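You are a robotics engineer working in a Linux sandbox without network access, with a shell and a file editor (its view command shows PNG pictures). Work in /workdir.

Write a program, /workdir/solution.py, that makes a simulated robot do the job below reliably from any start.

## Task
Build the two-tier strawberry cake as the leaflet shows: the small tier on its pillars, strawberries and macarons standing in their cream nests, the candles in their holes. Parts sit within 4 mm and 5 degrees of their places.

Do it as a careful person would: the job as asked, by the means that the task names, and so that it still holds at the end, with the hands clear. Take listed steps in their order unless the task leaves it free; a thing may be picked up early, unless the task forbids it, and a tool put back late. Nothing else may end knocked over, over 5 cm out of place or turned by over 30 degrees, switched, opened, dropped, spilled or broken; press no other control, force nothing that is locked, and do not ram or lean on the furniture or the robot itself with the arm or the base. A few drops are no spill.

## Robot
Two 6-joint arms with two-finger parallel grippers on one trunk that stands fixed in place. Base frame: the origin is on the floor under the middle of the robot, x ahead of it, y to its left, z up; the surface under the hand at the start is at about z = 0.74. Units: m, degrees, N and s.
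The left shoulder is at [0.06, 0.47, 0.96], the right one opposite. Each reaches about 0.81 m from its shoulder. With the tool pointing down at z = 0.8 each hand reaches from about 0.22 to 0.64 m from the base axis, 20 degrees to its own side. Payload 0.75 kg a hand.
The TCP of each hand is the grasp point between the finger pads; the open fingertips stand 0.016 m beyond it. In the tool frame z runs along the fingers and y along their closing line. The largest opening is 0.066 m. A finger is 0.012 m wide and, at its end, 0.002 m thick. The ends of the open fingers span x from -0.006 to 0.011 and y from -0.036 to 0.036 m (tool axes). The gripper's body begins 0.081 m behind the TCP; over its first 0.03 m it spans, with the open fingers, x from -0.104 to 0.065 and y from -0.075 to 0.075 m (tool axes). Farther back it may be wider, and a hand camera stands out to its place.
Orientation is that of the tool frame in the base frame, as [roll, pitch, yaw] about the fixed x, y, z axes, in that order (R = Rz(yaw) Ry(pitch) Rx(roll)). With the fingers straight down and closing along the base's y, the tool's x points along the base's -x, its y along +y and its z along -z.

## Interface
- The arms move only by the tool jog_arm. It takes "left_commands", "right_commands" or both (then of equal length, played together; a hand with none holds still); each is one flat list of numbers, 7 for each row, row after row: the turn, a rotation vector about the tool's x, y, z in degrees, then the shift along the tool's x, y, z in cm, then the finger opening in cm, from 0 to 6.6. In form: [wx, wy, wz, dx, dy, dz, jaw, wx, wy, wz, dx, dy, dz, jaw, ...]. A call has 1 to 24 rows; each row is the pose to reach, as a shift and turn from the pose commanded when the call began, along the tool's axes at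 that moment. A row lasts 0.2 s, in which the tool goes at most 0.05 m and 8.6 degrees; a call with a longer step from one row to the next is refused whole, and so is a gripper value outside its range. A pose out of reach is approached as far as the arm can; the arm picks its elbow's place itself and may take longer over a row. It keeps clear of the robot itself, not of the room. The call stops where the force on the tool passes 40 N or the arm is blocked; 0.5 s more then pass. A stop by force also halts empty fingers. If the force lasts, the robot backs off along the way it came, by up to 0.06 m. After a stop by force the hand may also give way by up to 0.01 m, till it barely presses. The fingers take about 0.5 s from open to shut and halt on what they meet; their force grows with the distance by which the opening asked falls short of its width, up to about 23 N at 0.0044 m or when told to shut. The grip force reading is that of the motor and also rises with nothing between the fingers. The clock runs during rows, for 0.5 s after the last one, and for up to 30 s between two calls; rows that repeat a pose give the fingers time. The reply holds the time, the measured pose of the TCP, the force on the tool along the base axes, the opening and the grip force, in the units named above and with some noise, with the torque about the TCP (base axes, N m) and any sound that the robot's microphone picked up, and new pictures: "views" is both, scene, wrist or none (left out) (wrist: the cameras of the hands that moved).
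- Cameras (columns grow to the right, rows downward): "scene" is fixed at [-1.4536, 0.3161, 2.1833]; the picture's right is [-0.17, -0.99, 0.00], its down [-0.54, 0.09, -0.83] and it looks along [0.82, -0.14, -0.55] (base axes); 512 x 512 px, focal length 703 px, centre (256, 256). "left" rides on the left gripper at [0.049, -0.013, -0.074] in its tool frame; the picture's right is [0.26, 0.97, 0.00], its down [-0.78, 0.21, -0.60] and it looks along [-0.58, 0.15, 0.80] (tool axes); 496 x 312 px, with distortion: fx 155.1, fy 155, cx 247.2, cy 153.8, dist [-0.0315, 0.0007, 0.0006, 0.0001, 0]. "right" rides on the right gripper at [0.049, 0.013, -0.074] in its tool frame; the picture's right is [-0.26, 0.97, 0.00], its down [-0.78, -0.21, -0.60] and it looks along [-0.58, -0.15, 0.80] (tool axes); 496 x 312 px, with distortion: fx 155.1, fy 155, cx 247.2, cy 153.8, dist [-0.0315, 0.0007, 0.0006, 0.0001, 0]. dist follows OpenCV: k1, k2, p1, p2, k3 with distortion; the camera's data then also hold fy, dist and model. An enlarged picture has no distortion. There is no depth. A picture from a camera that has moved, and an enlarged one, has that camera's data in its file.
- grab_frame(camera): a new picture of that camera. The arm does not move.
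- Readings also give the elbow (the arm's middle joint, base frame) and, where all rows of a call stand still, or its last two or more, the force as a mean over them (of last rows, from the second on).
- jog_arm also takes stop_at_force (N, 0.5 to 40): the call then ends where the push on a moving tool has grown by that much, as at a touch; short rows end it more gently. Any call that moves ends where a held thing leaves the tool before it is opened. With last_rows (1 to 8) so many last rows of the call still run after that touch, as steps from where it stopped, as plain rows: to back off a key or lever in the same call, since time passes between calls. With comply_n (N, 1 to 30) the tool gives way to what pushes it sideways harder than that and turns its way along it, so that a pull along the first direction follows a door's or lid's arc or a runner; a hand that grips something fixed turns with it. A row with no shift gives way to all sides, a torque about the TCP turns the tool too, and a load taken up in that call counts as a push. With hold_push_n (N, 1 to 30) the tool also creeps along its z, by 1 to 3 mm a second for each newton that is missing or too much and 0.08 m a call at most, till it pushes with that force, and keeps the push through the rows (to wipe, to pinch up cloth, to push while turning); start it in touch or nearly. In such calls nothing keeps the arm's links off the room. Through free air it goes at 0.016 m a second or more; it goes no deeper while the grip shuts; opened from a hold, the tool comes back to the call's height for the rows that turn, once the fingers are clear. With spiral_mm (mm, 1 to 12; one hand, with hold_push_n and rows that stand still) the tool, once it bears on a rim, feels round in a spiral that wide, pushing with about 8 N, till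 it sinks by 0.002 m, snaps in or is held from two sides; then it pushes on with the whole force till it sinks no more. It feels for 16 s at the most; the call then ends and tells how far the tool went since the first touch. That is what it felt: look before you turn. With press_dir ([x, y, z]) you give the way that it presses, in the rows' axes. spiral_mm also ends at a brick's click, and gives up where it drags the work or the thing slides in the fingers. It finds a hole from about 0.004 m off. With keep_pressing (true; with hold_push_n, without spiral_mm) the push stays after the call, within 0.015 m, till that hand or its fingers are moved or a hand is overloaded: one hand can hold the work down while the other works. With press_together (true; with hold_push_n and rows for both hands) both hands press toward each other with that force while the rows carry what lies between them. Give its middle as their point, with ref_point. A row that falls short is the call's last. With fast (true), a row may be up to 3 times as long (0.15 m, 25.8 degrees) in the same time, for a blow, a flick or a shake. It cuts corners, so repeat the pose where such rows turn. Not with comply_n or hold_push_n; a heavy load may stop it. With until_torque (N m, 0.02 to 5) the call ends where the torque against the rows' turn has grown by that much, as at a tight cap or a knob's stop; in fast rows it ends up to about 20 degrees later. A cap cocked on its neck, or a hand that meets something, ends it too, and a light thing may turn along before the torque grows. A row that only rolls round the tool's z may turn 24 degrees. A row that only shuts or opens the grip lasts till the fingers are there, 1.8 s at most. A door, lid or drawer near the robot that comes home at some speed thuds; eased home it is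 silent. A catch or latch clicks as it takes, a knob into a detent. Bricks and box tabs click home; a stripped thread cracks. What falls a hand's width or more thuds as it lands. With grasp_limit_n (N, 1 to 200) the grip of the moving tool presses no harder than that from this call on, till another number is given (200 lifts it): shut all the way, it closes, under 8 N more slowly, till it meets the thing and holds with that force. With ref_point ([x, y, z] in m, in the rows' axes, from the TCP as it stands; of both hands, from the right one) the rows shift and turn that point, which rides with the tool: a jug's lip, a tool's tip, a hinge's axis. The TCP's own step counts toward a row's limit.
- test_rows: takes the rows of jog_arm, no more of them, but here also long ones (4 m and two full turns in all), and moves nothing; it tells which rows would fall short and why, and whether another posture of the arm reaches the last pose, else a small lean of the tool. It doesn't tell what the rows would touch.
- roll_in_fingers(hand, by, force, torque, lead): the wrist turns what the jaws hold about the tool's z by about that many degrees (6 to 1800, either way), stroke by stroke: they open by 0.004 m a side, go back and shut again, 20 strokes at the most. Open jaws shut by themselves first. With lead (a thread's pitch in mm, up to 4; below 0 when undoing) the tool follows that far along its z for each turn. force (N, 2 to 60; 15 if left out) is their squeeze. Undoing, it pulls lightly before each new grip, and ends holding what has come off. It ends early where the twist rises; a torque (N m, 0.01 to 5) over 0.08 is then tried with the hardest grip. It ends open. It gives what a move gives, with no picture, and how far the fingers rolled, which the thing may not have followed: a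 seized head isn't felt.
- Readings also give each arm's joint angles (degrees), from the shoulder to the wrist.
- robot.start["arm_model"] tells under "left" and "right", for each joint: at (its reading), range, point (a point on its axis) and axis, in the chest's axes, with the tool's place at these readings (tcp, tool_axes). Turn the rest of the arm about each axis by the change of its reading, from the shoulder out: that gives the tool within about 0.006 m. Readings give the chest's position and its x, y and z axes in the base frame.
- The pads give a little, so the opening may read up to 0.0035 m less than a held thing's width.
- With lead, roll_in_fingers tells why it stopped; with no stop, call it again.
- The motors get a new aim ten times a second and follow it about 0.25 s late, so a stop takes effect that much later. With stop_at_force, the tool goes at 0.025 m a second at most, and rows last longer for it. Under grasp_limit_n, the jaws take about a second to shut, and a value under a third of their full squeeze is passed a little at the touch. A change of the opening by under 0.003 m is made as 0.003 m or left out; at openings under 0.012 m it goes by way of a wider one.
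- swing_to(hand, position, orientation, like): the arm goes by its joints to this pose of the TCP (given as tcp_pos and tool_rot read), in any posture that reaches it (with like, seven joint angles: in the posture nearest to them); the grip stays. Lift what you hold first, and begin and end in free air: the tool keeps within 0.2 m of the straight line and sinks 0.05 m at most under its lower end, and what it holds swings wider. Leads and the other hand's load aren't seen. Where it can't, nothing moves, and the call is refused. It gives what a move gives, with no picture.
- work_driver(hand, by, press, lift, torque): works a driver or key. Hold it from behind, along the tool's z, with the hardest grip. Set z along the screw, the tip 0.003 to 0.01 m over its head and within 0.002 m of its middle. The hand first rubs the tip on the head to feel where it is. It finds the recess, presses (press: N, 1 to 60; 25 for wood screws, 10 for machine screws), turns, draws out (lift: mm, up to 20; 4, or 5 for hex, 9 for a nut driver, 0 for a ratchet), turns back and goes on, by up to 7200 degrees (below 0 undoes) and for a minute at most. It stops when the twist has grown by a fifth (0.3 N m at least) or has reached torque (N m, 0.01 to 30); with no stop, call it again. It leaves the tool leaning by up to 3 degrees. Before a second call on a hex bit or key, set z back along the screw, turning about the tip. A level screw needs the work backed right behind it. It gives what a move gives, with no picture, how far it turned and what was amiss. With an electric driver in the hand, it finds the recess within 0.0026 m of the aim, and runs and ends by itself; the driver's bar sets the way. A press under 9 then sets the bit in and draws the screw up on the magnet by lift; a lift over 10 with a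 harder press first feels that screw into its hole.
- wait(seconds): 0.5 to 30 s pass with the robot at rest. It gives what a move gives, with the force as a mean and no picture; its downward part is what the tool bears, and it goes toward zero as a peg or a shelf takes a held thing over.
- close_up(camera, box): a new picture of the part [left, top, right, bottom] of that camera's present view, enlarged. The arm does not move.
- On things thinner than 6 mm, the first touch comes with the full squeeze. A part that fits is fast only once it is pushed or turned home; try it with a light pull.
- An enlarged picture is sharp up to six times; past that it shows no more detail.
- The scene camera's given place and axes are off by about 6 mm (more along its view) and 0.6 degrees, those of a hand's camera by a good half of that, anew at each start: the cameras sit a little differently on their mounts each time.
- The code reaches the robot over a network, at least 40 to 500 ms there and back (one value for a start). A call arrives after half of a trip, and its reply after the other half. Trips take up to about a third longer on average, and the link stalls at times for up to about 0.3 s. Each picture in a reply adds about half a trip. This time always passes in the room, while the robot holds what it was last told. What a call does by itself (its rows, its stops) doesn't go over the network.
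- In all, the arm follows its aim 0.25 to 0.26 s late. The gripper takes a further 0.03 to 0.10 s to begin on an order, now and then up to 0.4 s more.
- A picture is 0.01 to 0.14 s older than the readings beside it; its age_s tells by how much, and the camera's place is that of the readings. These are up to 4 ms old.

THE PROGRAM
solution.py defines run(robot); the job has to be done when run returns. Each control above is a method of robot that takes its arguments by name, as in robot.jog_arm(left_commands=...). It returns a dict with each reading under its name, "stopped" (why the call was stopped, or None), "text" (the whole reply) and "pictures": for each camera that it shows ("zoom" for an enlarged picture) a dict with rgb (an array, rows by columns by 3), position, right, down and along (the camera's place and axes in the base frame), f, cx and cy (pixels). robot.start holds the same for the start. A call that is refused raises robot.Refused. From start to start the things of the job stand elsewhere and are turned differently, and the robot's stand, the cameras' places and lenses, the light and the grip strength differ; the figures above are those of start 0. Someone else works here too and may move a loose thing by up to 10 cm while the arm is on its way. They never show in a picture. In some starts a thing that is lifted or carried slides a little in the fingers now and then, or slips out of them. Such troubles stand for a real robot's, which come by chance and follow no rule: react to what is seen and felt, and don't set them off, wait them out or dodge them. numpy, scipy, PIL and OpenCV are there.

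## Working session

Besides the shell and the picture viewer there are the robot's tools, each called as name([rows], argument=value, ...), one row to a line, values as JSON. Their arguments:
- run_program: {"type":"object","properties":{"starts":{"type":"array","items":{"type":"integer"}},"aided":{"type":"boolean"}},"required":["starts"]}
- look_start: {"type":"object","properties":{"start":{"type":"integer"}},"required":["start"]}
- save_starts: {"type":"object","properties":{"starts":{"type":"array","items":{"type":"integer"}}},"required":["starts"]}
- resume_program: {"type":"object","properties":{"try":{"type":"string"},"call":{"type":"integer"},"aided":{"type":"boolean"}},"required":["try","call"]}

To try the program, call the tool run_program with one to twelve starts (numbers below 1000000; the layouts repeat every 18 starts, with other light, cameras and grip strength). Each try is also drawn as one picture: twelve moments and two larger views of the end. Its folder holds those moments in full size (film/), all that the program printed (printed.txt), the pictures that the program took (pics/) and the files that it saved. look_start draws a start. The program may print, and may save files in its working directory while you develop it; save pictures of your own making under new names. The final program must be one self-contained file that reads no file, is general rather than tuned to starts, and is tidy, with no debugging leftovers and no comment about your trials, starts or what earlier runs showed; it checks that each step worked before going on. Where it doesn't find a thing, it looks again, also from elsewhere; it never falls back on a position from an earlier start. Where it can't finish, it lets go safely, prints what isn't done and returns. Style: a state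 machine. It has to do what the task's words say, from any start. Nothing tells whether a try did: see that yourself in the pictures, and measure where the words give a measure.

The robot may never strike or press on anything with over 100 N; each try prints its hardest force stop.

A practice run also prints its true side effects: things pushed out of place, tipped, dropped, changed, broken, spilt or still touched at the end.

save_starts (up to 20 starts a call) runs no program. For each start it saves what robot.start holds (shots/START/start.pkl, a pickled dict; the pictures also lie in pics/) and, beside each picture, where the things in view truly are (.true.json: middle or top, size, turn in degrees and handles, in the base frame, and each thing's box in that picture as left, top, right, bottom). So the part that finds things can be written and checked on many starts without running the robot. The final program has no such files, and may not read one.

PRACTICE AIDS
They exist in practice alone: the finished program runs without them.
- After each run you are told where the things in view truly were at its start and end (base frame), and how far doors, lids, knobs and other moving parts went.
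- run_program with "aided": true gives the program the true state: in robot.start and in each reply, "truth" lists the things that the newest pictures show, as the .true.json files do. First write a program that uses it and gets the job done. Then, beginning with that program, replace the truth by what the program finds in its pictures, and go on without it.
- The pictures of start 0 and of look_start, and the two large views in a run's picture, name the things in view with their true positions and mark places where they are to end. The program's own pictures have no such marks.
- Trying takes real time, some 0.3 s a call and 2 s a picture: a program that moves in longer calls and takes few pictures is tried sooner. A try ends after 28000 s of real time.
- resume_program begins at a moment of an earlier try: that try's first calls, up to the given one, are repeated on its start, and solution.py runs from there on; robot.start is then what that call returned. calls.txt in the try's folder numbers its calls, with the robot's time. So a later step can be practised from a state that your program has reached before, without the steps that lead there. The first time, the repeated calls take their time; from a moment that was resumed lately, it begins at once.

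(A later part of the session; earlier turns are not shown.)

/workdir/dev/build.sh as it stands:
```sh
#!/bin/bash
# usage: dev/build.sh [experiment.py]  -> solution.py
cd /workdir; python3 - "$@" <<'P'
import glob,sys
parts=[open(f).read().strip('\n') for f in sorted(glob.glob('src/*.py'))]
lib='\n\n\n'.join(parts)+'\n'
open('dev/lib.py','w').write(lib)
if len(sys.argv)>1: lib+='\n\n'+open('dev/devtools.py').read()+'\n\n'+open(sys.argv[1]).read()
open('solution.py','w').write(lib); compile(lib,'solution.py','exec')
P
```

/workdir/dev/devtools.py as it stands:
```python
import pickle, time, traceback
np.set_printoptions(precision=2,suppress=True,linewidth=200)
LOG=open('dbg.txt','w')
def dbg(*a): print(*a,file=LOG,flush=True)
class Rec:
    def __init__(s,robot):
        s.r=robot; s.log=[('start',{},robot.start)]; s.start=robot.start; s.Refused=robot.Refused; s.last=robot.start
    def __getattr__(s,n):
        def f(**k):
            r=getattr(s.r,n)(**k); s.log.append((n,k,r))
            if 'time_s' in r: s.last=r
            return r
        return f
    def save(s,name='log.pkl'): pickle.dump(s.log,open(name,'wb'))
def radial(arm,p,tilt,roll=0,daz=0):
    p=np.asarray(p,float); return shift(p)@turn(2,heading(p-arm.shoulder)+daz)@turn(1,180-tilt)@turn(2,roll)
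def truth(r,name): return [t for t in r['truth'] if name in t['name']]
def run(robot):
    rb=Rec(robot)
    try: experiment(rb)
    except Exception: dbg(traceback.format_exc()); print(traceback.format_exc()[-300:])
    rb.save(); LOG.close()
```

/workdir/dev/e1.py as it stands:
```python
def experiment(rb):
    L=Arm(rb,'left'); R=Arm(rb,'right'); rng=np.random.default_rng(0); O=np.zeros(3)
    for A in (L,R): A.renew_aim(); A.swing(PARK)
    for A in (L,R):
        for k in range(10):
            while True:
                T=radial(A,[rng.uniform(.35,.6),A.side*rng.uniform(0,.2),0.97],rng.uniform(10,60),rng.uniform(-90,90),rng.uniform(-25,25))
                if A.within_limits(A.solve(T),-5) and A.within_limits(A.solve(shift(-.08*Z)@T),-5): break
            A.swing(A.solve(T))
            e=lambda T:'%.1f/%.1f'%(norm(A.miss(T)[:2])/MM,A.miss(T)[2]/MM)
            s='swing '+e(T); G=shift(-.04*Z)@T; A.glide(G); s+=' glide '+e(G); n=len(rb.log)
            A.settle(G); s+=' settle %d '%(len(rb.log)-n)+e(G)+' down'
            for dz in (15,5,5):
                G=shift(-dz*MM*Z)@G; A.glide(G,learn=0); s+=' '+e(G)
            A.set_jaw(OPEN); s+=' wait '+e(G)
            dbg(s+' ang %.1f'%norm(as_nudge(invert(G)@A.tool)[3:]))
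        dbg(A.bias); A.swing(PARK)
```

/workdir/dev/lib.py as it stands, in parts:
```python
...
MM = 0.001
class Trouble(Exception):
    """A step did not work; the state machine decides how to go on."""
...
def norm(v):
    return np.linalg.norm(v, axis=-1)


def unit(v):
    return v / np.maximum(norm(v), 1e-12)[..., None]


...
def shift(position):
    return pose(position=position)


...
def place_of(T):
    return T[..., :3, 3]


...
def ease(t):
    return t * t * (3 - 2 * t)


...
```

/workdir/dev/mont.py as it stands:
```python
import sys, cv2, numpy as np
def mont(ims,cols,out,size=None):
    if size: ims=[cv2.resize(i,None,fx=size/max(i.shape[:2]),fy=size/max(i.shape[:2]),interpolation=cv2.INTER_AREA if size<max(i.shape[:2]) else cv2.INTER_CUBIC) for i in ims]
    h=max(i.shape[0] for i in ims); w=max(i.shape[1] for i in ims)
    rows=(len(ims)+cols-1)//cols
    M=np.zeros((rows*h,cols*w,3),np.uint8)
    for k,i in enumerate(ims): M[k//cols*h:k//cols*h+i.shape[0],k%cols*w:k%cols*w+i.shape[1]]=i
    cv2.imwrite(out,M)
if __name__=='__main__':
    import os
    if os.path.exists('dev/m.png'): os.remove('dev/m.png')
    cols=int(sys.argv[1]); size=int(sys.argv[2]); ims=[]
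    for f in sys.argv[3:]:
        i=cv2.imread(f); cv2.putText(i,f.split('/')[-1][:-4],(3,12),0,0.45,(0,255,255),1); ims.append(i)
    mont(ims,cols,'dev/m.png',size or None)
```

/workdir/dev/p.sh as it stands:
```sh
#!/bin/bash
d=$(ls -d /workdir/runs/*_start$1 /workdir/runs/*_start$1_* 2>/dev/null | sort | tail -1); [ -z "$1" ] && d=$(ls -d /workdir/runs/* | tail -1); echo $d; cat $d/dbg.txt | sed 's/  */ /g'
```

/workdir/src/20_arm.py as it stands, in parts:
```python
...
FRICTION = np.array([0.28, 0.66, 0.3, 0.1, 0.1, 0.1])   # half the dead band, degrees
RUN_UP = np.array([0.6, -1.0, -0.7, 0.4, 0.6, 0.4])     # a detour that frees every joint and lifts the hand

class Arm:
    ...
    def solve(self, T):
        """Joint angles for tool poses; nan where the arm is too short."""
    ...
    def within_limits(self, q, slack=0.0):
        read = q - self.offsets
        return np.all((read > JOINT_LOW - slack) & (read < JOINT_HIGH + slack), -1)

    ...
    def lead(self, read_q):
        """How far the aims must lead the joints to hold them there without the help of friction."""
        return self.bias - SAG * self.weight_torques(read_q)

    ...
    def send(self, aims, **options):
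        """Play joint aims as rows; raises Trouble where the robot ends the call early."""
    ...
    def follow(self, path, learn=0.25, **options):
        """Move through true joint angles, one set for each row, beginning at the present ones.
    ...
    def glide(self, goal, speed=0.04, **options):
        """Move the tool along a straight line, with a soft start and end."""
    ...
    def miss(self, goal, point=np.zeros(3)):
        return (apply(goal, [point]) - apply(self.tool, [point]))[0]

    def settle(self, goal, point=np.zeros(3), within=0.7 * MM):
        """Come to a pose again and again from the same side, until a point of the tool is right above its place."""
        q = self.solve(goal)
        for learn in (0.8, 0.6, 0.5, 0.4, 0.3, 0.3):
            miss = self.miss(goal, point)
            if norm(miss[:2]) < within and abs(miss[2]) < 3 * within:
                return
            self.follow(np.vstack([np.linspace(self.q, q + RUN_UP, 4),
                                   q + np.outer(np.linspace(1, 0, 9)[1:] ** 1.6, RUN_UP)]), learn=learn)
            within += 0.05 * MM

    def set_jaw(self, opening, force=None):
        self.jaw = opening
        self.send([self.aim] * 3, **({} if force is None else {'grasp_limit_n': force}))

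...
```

```bash
cd /workdir; python3 - <<'P'
s=open('src/20_arm.py').read()
s=s.replace("RUN_UP = np.array([0.6, -1.0, -0.7, 0.4, 0.6, 0.4])     # a detour that frees every joint and lifts the hand","RUN_UP = np.array([0.6, 1.1, 0.6, 0.4, 0.6, 0.4])       # a detour long enough to free every joint")
old=s[s.index("    def settle(self"):s.index("    def set_jaw")]
s=s.replace(old,'''    def settle(self, goal, onward=-Z, point=np.zeros(3), within=0.7 * MM):
        """Come to a pose again and again, every joint the way it will go on, till a point of the tool is in line."""
        q = self.solve(goal)
        run_up = np.where(self.solve(shift(10 * MM * onward) @ goal) > q, -RUN_UP, RUN_UP)
        for learn in (0.8, 0.6, 0.5, 0.4, 0.3, 0.3):
            if norm(np.cross(self.miss(goal, point), onward)) < within:
                return
            self.follow(np.vstack([np.linspace(self.q, q + run_up, 4),
                                   q + np.outer(np.linspace(1, 0, 9)[1:] ** 1.6, run_up)]), learn=learn)
            within += 0.05 * MM

    def advance(self, step):
        """Shift the aim and nothing else; returns how far the tool fell short of that step."""
        before = self.tool
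        shares = ease(np.linspace(0, 1, int(np.sqrt(3 * norm(step) / MM)) + 2))
        path = self.solve(shift(np.outer(np.append(shares[1:], 1), step)) @ before) - self.q
        if not self.within_limits(path + self.q, slack=4).all():
            raise Trouble(f'the {self.name} arm is at the end of its reach')
        sag = self.lead(self.read_q + path) - self.lead(self.read_q)
        self.send(self.aim + path + sag)
        return norm(step) - (place_of(self.tool) - place_of(before)) @ unit(step)

''')
open('src/20_arm.py','w').write(s)
s=open('dev/e1.py').read()
s=s.replace("A.glide(G,learn=0); s+=' '+e(G)","f=A.advance(-dz*MM*Z); s+=' %.1f/%.1f'%(norm(A.miss(G)[:2])/MM,f/MM)").replace("A.solve(shift(-.08*Z)@T),-5)","A.solve(shift(np.outer([-.03,-.05,-.08],Z))@T),-5).all()").replace("for dz in (15,5,5)","for dz in (10,4,4,4)")
open('dev/e1.py','w').write(s)
P
dev/build.sh dev/e1.py
```

```text
(no output)
```

run_program(starts=[7], aided=true)

```text
start 7: the program ran to its end; ended at 546 s after 195 calls; force stops 0; side effects: none; picture: runs/021_start7/film.png
truly, at the start (base frame, m): large cake tier middle [0.461, 0.056, 0.781], turned -172.0 degrees; small cake tier middle [0.347, -0.235, 0.774], turned -48.0 degrees; cake pillar middle [0.634, -0.187, 0.798], turned -78.0 degrees; cake pillar middle [0.644, -0.238, 0.798], turned -78.0 degrees; cake pillar middle [0.655, -0.289, 0.798], turned -78.0 degrees; cake pillar middle [0.665, -0.339, 0.798], turned -78.0 degrees; birthday candle middle [0.58, -0.183, 0.788], turned -78.0 degrees; birthday candle middle [0.589, -0.229, 0.788], turned -78.0 degrees; birthday candle middle [0.598, -0.274, 0.788], turned -78.0 degrees; birthday candle middle [0.608, -0.319, 0.788],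 turned -78.0 degrees; birthday candle middle [0.617, -0.364, 0.788], turned -78.0 degrees; hulled strawberry middle [0.397, 0.512, 0.759], turned 148.0 degrees; hulled strawberry middle [0.655, 0.288, 0.759], turned -41.0 degrees; hulled strawberry middle [0.757, 0.385, 0.759], turned -62.0 degrees; hulled strawberry middle [0.29, 0.346, 0.759], turned 141.0 degrees; hulled strawberry middle [0.454, 0.408, 0.767], turned -158.0 degrees
truly, at the end (base frame, m): large cake tier middle [0.461, 0.056, 0.781], turned -172.0 degrees; small cake tier middle [0.347, -0.235, 0.774], turned -48.0 degrees; cake pillar middle [0.634, -0.187, 0.798], turned -78.0 degrees; cake pillar middle [0.644, -0.238, 0.798], turned -78.0 degrees; cake pillar middle [0.655, -0.289, 0.798], turned -78.0 degrees; cake pillar middle [0.665, -0.339, 0.798], turned -78.0 degrees; birthday candle middle [0.58, -0.183, 0.788], turned -78.0 degrees; birthday candle middle [0.589, -0.229, 0.788], turned -78.0 degrees; birthday candle middle [0.598, -0.274, 0.788], turned -78.0 degrees; birthday candle middle [0.608, -0.319, 0.788], turned -78.0 degrees; birthday candle middle [0.617, -0.364, 0.788], turned -78.0 degrees; hulled strawberry middle [0.397, 0.512, 0.759], turned 148.0 degrees; hulled strawberry middle [0.655, 0.288, 0.759], turned -41.0 degrees; hulled strawberry middle [0.757, 0.385, 0.759], turned -62.0 degrees; hulled strawberry middle [0.29, 0.346, 0.759], turned 141.0 degrees; hulled strawberry middle [0.454, 0.408, 0.767], turned -158.0 degrees
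```

```bash
cd /workdir; dev/p.sh 
```

```text
/workdir/runs/021_start7
swing 1.9/-1.4 glide 0.7/-4.4 settle 0 0.7/-4.4 down 1.1/-0.7 1.1/-1.6 1.4/1.2 1.6/1.2 wait 1.4/-4.0 ang 0.7
swing 0.7/-1.1 glide 0.8/-2.7 settle 2 0.4/1.6 down 0.9/2.0 0.7/-1.3 0.7/0.8 0.6/-0.5 wait 0.7/1.1 ang 0.4
swing 2.0/2.9 glide 1.0/2.1 settle 5 0.7/-1.1 down 1.1/0.7 1.2/-0.7 0.8/1.0 0.9/-0.4 wait 0.9/-1.2 ang 0.1
swing 2.3/-0.0 glide 1.3/0.1 settle 1 0.2/0.9 down 0.5/1.6 1.1/-0.5 1.2/0.3 1.3/0.1 wait 1.2/-0.1 ang 0.5
swing 1.2/0.4 glide 0.9/-2.5 settle 1 0.4/-1.3 down 0.6/-1.2 1.0/1.5 1.5/-1.0 1.6/-0.4 wait 1.7/0.1 ang 0.3
swing 1.8/-1.7 glide 2.2/0.0 settle 3 0.3/-0.6 down 0.7/0.3 0.4/0.1 0.3/-0.5 0.4/0.5 wait 0.2/-0.6 ang 0.1
swing 0.9/-1.5 glide 1.2/-3.9 settle 1 0.5/-0.4 down 0.9/1.6 1.0/-0.1 1.2/0.4 1.5/0.5 wait 1.4/-2.3 ang 0.6
swing 1.9/0.9 glide 3.0/-2.3 settle 4 0.6/-0.8 down 0.2/1.5 0.4/-1.1 0.7/-0.7 0.4/1.2 wait 0.4/-1.2 ang 0.2
swing 0.8/0.6 glide 1.5/-1.1 settle 3 0.3/-1.3 down 0.6/-0.7 0.6/0.6 1.1/-0.4 0.7/-0.1 wait 0.8/-0.3 ang 0.2
swing 1.8/2.1 glide 1.4/-2.0 settle 1 0.6/-0.8 down 0.3/1.2 0.6/-0.2 0.8/0.1 1.1/-1.6 wait 0.8/0.1 ang 0.3
[ 0.05 -0. 0.27 -0.07 0.3 0.25]
swing 2.1/-3.2 glide 0.8/0.3 settle 2 0.6/0.2 down 1.5/1.5 1.5/-0.6 1.9/0.9 1.3/-0.7 wait 1.3/-0.5 ang 0.5
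swing 1.8/0.9 glide 2.1/-5.2 settle 1 0.7/-0.8 down 0.9/-0.8 0.8/-0.1 0.3/1.7 0.5/0.6 wait 0.4/-1.8 ang 0.4
swing 0.8/4.8 glide 1.1/-1.2 settle 1 0.6/-2.2 down 1.3/-0.6 1.5/0.7 1.5/0.6 1.7/0.1 wait 1.8/-2.5 ang 0.3
swing 1.3/2.3 glide 1.5/0.4 settle 1 0.3/0.8 down 1.3/0.8 1.7/-0.3 1.6/1.2 1.8/-1.6 wait 1.9/1.1 ang 0.2
swing 2.9/-0.1 glide 2.6/-0.1 settle 2 0.7/1.3 down 1.2/2.2 1.7/-0.0 1.1/-0.6 1.0/-0.6 wait 0.9/0.6 ang 0.2
swing 1.3/-1.5 glide 1.4/-1.4 settle 5 0.9/-0.8 down 1.9/0.3 1.0/0.6 0.9/-0.2 1.6/-0.4 wait 1.4/-0.8 ang 0.2
swing 0.3/-4.1 glide 1.1/-3.3 settle 4 0.3/1.0 down 0.8/1.7 0.4/0.5 0.8/-2.3 1.0/1.3 wait 1.2/0.2 ang 0.4
swing 1.5/2.4 glide 0.5/0.9 settle 0 0.5/0.9 down 0.4/-0.9 0.1/0.7 0.3/1.1 0.2/-0.2 wait 0.4/0.6 ang 0.4
swing 1.6/1.3 glide 0.3/-1.0 settle 0 0.3/-1.0 down 0.6/-0.6 0.2/-0.2 0.2/-0.2 0.4/0.7 wait 0.4/-0.3 ang 0.3
swing 0.6/1.0 glide 0.7/0.1 settle 3 0.5/0.3 down 0.0/0.5 0.4/-1.0 0.7/1.1 0.2/0.2 wait 0.3/-0.2 ang 0.2
[-0.12 0.09 0.07 -0.21 0.37 0.08]
```

```bash
cd /workdir; for d in runs/00[2-8]*; do echo $d $(ls $d/pics/*.png | wc -l); done; ls runs/004_start12/pics/*.png | head -60 | xargs -n1 basename | tr '\n' ' '; python3 dev/mont.py 6 250 $(ls runs/004_start12/pics/*.png | head -36)
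```

```text
runs/002_start1 3
runs/003_start12 10
runs/004_start12 14
runs/005_start12 19
runs/006_start12 15
runs/007_start17 3
runs/008_start17 8
000_left.png 000_right.png 000_scene.png 001_left.png 002_zoom.png 003_zoom.png 004_zoom.png 005_zoom.png 006_zoom.png 007_zoom.png 008_left.png 009_zoom.png 010_left.png 012_zoom.png 
```

View /workdir/dev/m.png

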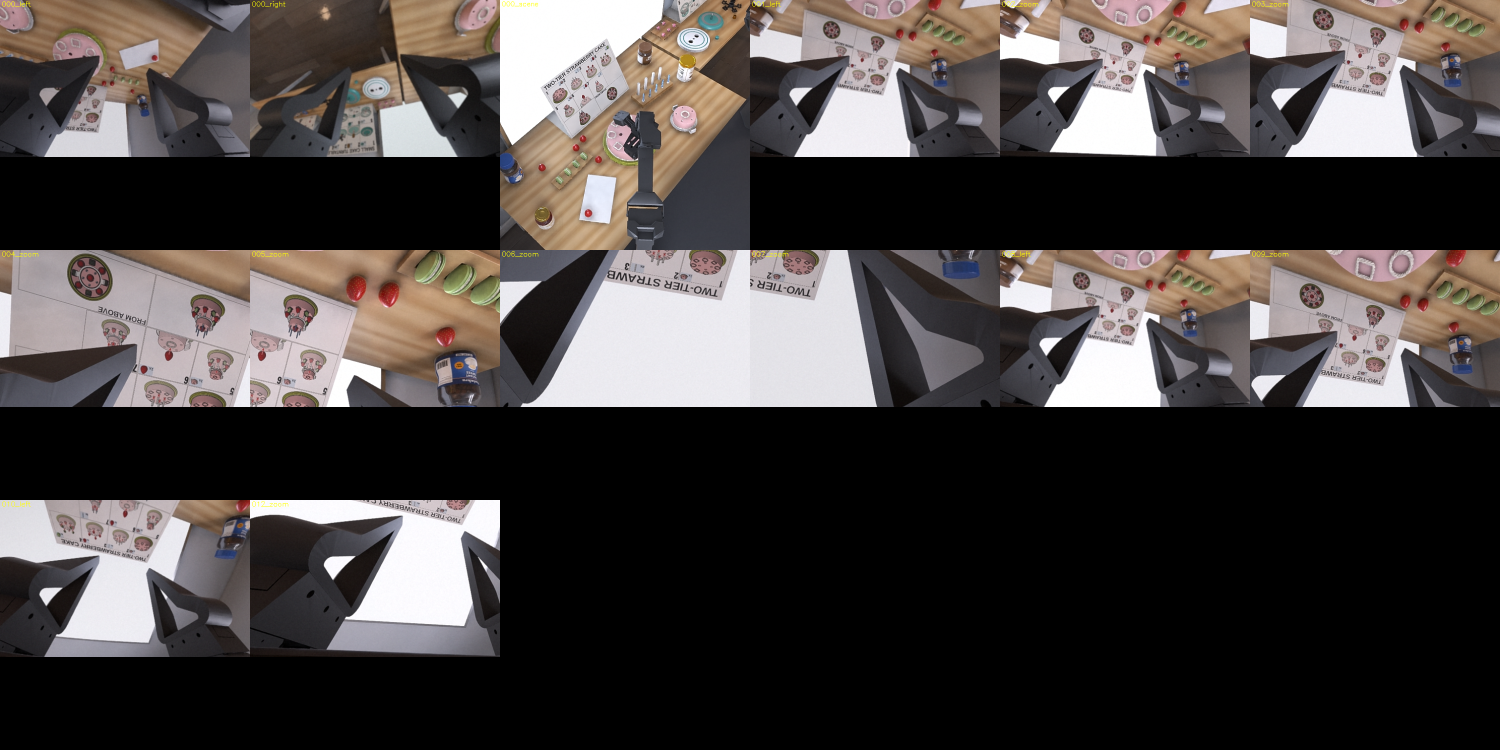

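```bash
cd /workdir; python3 dev/mont.py 4 372 $(ls runs/005_start12/pics/*zoom.png runs/006_start12/pics/*zoom.png | head -20)
```

```text
(no output)
```

View /workdir/dev/m.png

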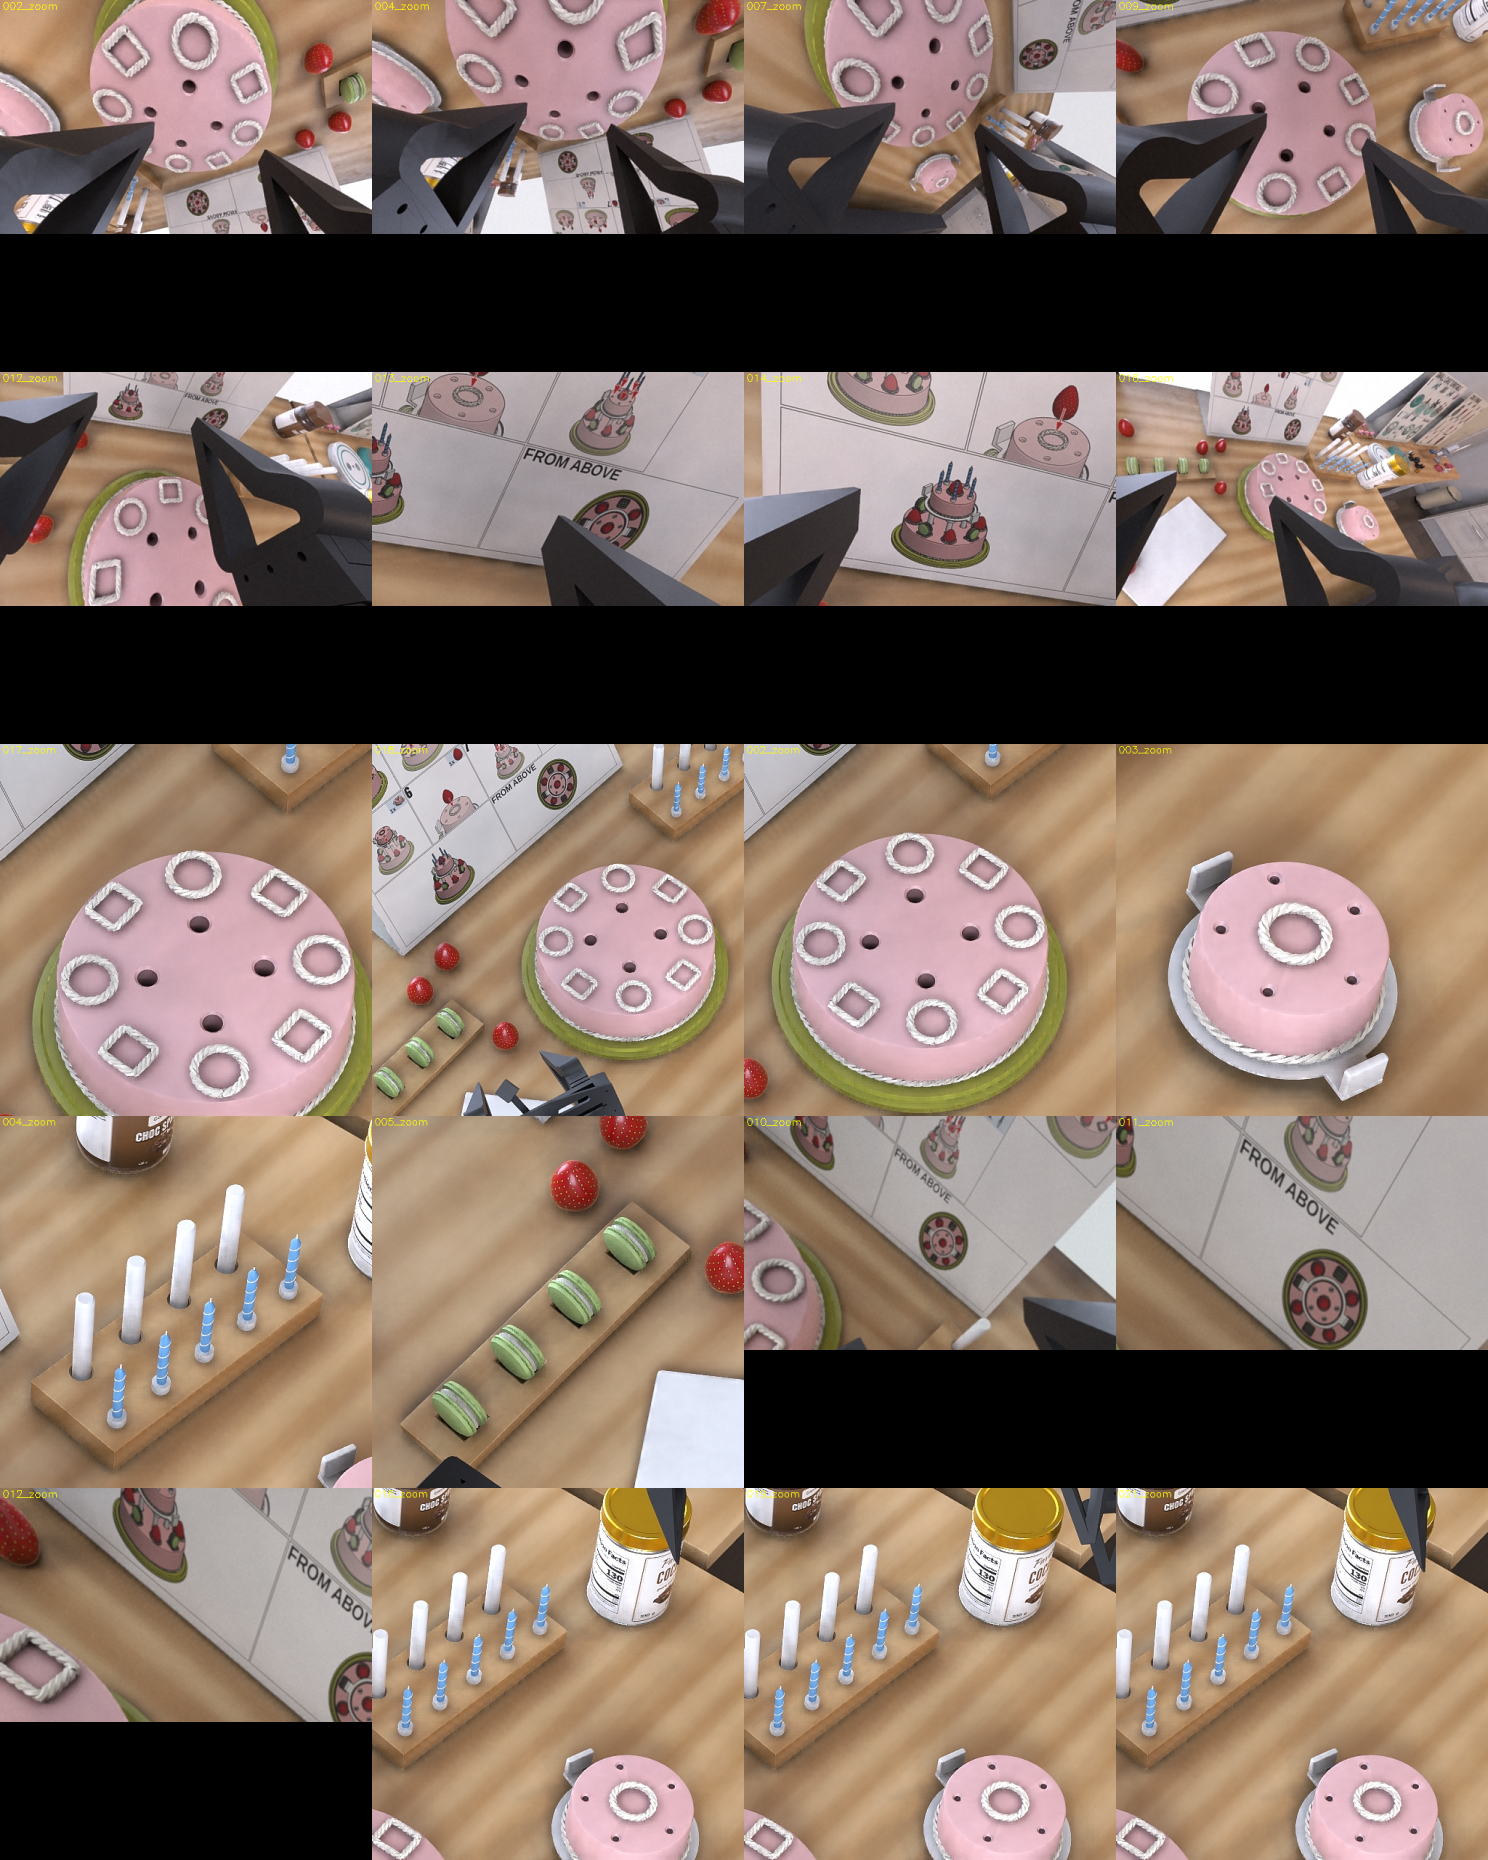

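```bash
cd /workdir; cat dev/fit4.py | head -70; cat dev/fing.py | head -40; python3 - <<'P'
import pickle
log=pickle.load(open('runs/009_start2/log.pkl','rb'))
print({k:v for k,v in log[0][2]['pictures']['left'].items() if k!='rgb'})
for n,a,r in log:
    if n=='close_up': print(a,{k:v for k,v in r['pictures']['zoom'].items() if k!='rgb'},r['pictures']['zoom']['rgb'].shape); break
print(log[0][2]['truth'][0])
P
```

```text
import sys; sys.path.insert(0,'/workdir/dev')
from fit3 import *
np.set_printoptions(precision=2)
def fkx(h,q,x):
    p,R,pts,ax=fk(h,q,True); return p+(pts[2]-pts[0])*x[0]/300+(pts[3]-pts[2])*x[1]/300,R
res={}
for s in (12,2,7):
    log=pickle.load(open(f'runs/009_start{s}/log.pkl','rb'))
    prev={}; 
    for h in ('left','right'):
        qs=[(r['time_s'],qof(r,h),r) for n,k,r in log if n=='jog_arm' and h+'_commands' in k]
        D=[o for o in O if o['s']==s and o['h']==h]
        for o in D:
            o['q']=qof(o['last'],h); o['fp'],o['fR']=fk(h,o['q']); i=[t for t,_,_ in qs].index(o['last']['time_s']); o['dir']=np.sign(qs[i][1]-qs[i-1][1]) if i else np.zeros(6)
            o['pt']=np.array(o['last'][h+'_tcp_pos']); o['Rt']=rpy(o['last'][h+'_tool_rot']); o['tau']=grav(h,o['q'])
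        print(s,h,'fk-tcp',np.std([o['fp']-o['pt'] for o in D],0)*1000,np.mean([o['fp']-o['pt'] for o in D],0)*1000,'mount sd',np.std([o['Rt'].T@(o['ct']-o['pt']) for o in D],0)*1000,np.std([logR(o['Rt'].T@o['cR']@campose(h)[1].T) for o in D],0))
        for mode in ('','d','dl','dlg'):
          def f(x):
            out=[]
            for o in D:
                dq=x[:6]+(x[17:23]*o['dir'] if 'd' in mode else 0)+(x[25:31]*o['tau'] if 'g' in mode else 0)
                p,R=fkx(h,o['q']+dq,x[23:25]*('l' in mode)); dR=R@o['fR'].T
                cp=p+dR@(o['ct']-o['fp'])+R@x[6:9]/1000; cR=R@rv(x[9:12])@R.T@dR@o['cR']
                Q=o['Q']@Rz(x[15]); tt=o['C']+x[12:15]/1000+Q@o['t']*(1+x[16]/100); RR=Q@o['R']
                # error expressed at the cake centre
                e=logR(RR@cR.T); out.append(np.r_[(tt-cp+np.cross(np.radians(e),o['C']-cp))*1000,e*3])
            return np.r_[np.concatenate(out),x[:6]*.1,x[6:9]*.1,x[9:12]*1,x[12:14]*.5,x[14]*.1,x[15],x[16]*.1,x[17:]*.05]
          S=least_squares(f,np.zeros(31),loss='soft_l1',f_scale=1); r=S.fun[:6*len(D)].reshape(-1,6)/[1,1,1,3,3,3]; x=S.x
          print('   ',mode,np.median(np.abs(r),0)*1.48,x[17:] if mode=='dlg' else x[:12] if mode=='' else '')
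          if mode=='': res[s,h]=x
pickle.dump(res,open('dev/cal2.pkl','wb'))
import sys; sys.path.insert(0,'/workdir/dev')
from fit import *; from mont import mont
np.set_printoptions(precision=2)
cal=pickle.load(open('dev/cal2.pkl','rb')); D=[]
for s in (12,2,7):
    log=pickle.load(open(f'runs/010_start{s}/log.pkl','rb')); st=log[0][2]
    for n,k,r in log[1:]:
        if n=='jog_arm': last=r
        if n=='close_up' and k['box'][0]>0:
            h=k['camera']; x=cal[s,h]; P0=st['pictures'][h]; Rt=rpy(st[h+'_tool_rot']); c=Rt.T@(P0['position']-st[h+'_tcp_pos']); M=Rt.T@np.stack([P0['right'],P0['down'],P0['along']],1)
            P=Pic(r['pictures']['zoom']); P.t=c+x[6:9]/1000; P.R=rv(x[9:12])@M; w=last[h+'_gripper_width']
            if w>0.005: D.append((s,h,P,w))
            if k['box'][0]>0 and w>0.06: print(s,h,'true mount',P.t*1000,'given',c*1000,w)
# edges in mm: (x,y,z) of both ends
g=np.tile([-1.2,.2,16.3,-14.7,4.1,-20,8.9,1.4,16.3,16.1,17.4,-20],2)
def edges(g,w,sgn):
    t=np.linspace(.05,.95,20)[:,None]; X=[];N=[];T=[]
    g=g[:12] if sgn>0 else g[12:]
    a,b,c,d=g[:3],g[3:6],g[6:9],g[9:12]
    for p,q,n,tt in ((a,b,[0,-1,0],t),(c,d,[0,1,0],t),(a,np.r_[c[0],a[1],c[2]],[0,-1,1],t[4:16:2])):
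        X.append(p+tt*(q-p)); N.append(np.tile(n,(len(tt),1))); T.append(np.tile(q-p,(len(tt),1)))
    m=np.array([1,sgn,1]); return (np.vstack(X)/1000+[0,w/2,0])*m,np.vstack(N)*m,np.vstack(T)*m
def meas(P,g,w,rng):
    out=[]
    for sgn in (1,-1):
        X,N,T=edges(g,w,sgn); u=P.proj(X); tt=unit(P.proj(X+1e-4*unit(T))-u); n=np.stack([tt[:,1],-tt[:,0]],1); n*=np.sign(((P.proj(X+1e-4*N)-u)*n).sum(1))[:,None]
        k=np.arange(-rng-3,rng+3.01,.5); V=P.samp(P.V,u[:,None]+k[None,:,None]*n[:,None])
        ker=np.array([-1,-2,-3,-3,-2,0,2,3,3,2,1.])/11; gr=np.nan_to_num(np.stack([V[:,i:i+len(k)-10] for i in range(11)],-1)@ker)
        i=np.clip(np.argmax(gr,1),1,gr.shape[1]-2); a=np.arange(len(i)); g0,g1,g2=gr[a,i-1],gr[a,i],gr[a,i+1]
        ok=(g1>20)&(g1>=g0)&(g1>=g2); d=k[5:-5][i]+.25*(g0-g2)/np.minimum(g0-2*g1+g2,-1e-9); out.append((sgn,ok,(u+d[:,None]*n),n))
    return out
free=[0,1,3,4,6,7,9,10]; free+=[i+12 for i in free]
for rng in (12,8,6,4,3,3):
    Ms=[meas(P,g,w,rng) for s,h,P,w in D]
    def f(x,per=False):
        gg=g.copy(); gg[free]+=x[:16]; gg[[2,8]]+=x[16]; gg[[14,20]]+=x[17]; o=[]
        for (s,h,P,w),M in zip(D,Ms):
            e=x[18:].reshape(-1,3)[(12,2,7).index(s)*2+(h=='right')]
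            o.append(np.concatenate([((P.proj(edges(gg,w,sg)[0],P.t+e/1000)-u)*n).sum(1)[ok] for sg,ok,u,n in M]))
        return (gg,o) if per else np.r_[np.concatenate(o),x[18:]*3,x[:18]*.1]
{'position': array([0.3263, 0.1722, 1.0736]), 'right': array([-0.2531,  0.9673,  0.0176]), 'down': array([0.786 , 0.1949, 0.5867]), 'along': array([ 0.5641,  0.1623, -0.8096]), 'f': 155.1, 'cx': 247.2, 'cy': 153.8, 'fy': 155.0, 'dist': array([-0.0315,  0.0007,  0.0006,  0.0001,  0.    ]), 'model': 'radial', 'age_s': 0.023}
{'camera': 'left', 'box': [182, 91, 295, 182]} {'position': array([0.3067, 0.0457, 1.091 ]), 'right': array([-0.1762,  0.9838, -0.0347]), 'down': array([0.6951, 0.1493, 0.7032]), 'along': array([ 0.6969,  0.0998, -0.7101]), 'f': 525.2, 'cx': 278.1, 'cy': 215.4, 'age_s': 0.05} (312, 496, 3)
{'name': 'large cake tier', 'centre': [0.551, 0.06, 0.781], 'size': [0.26, 0.26, 0.082], 'yaw': -89.0, 'tilt': 0, 'foot_top_z': [0.74, 0.822]}
```

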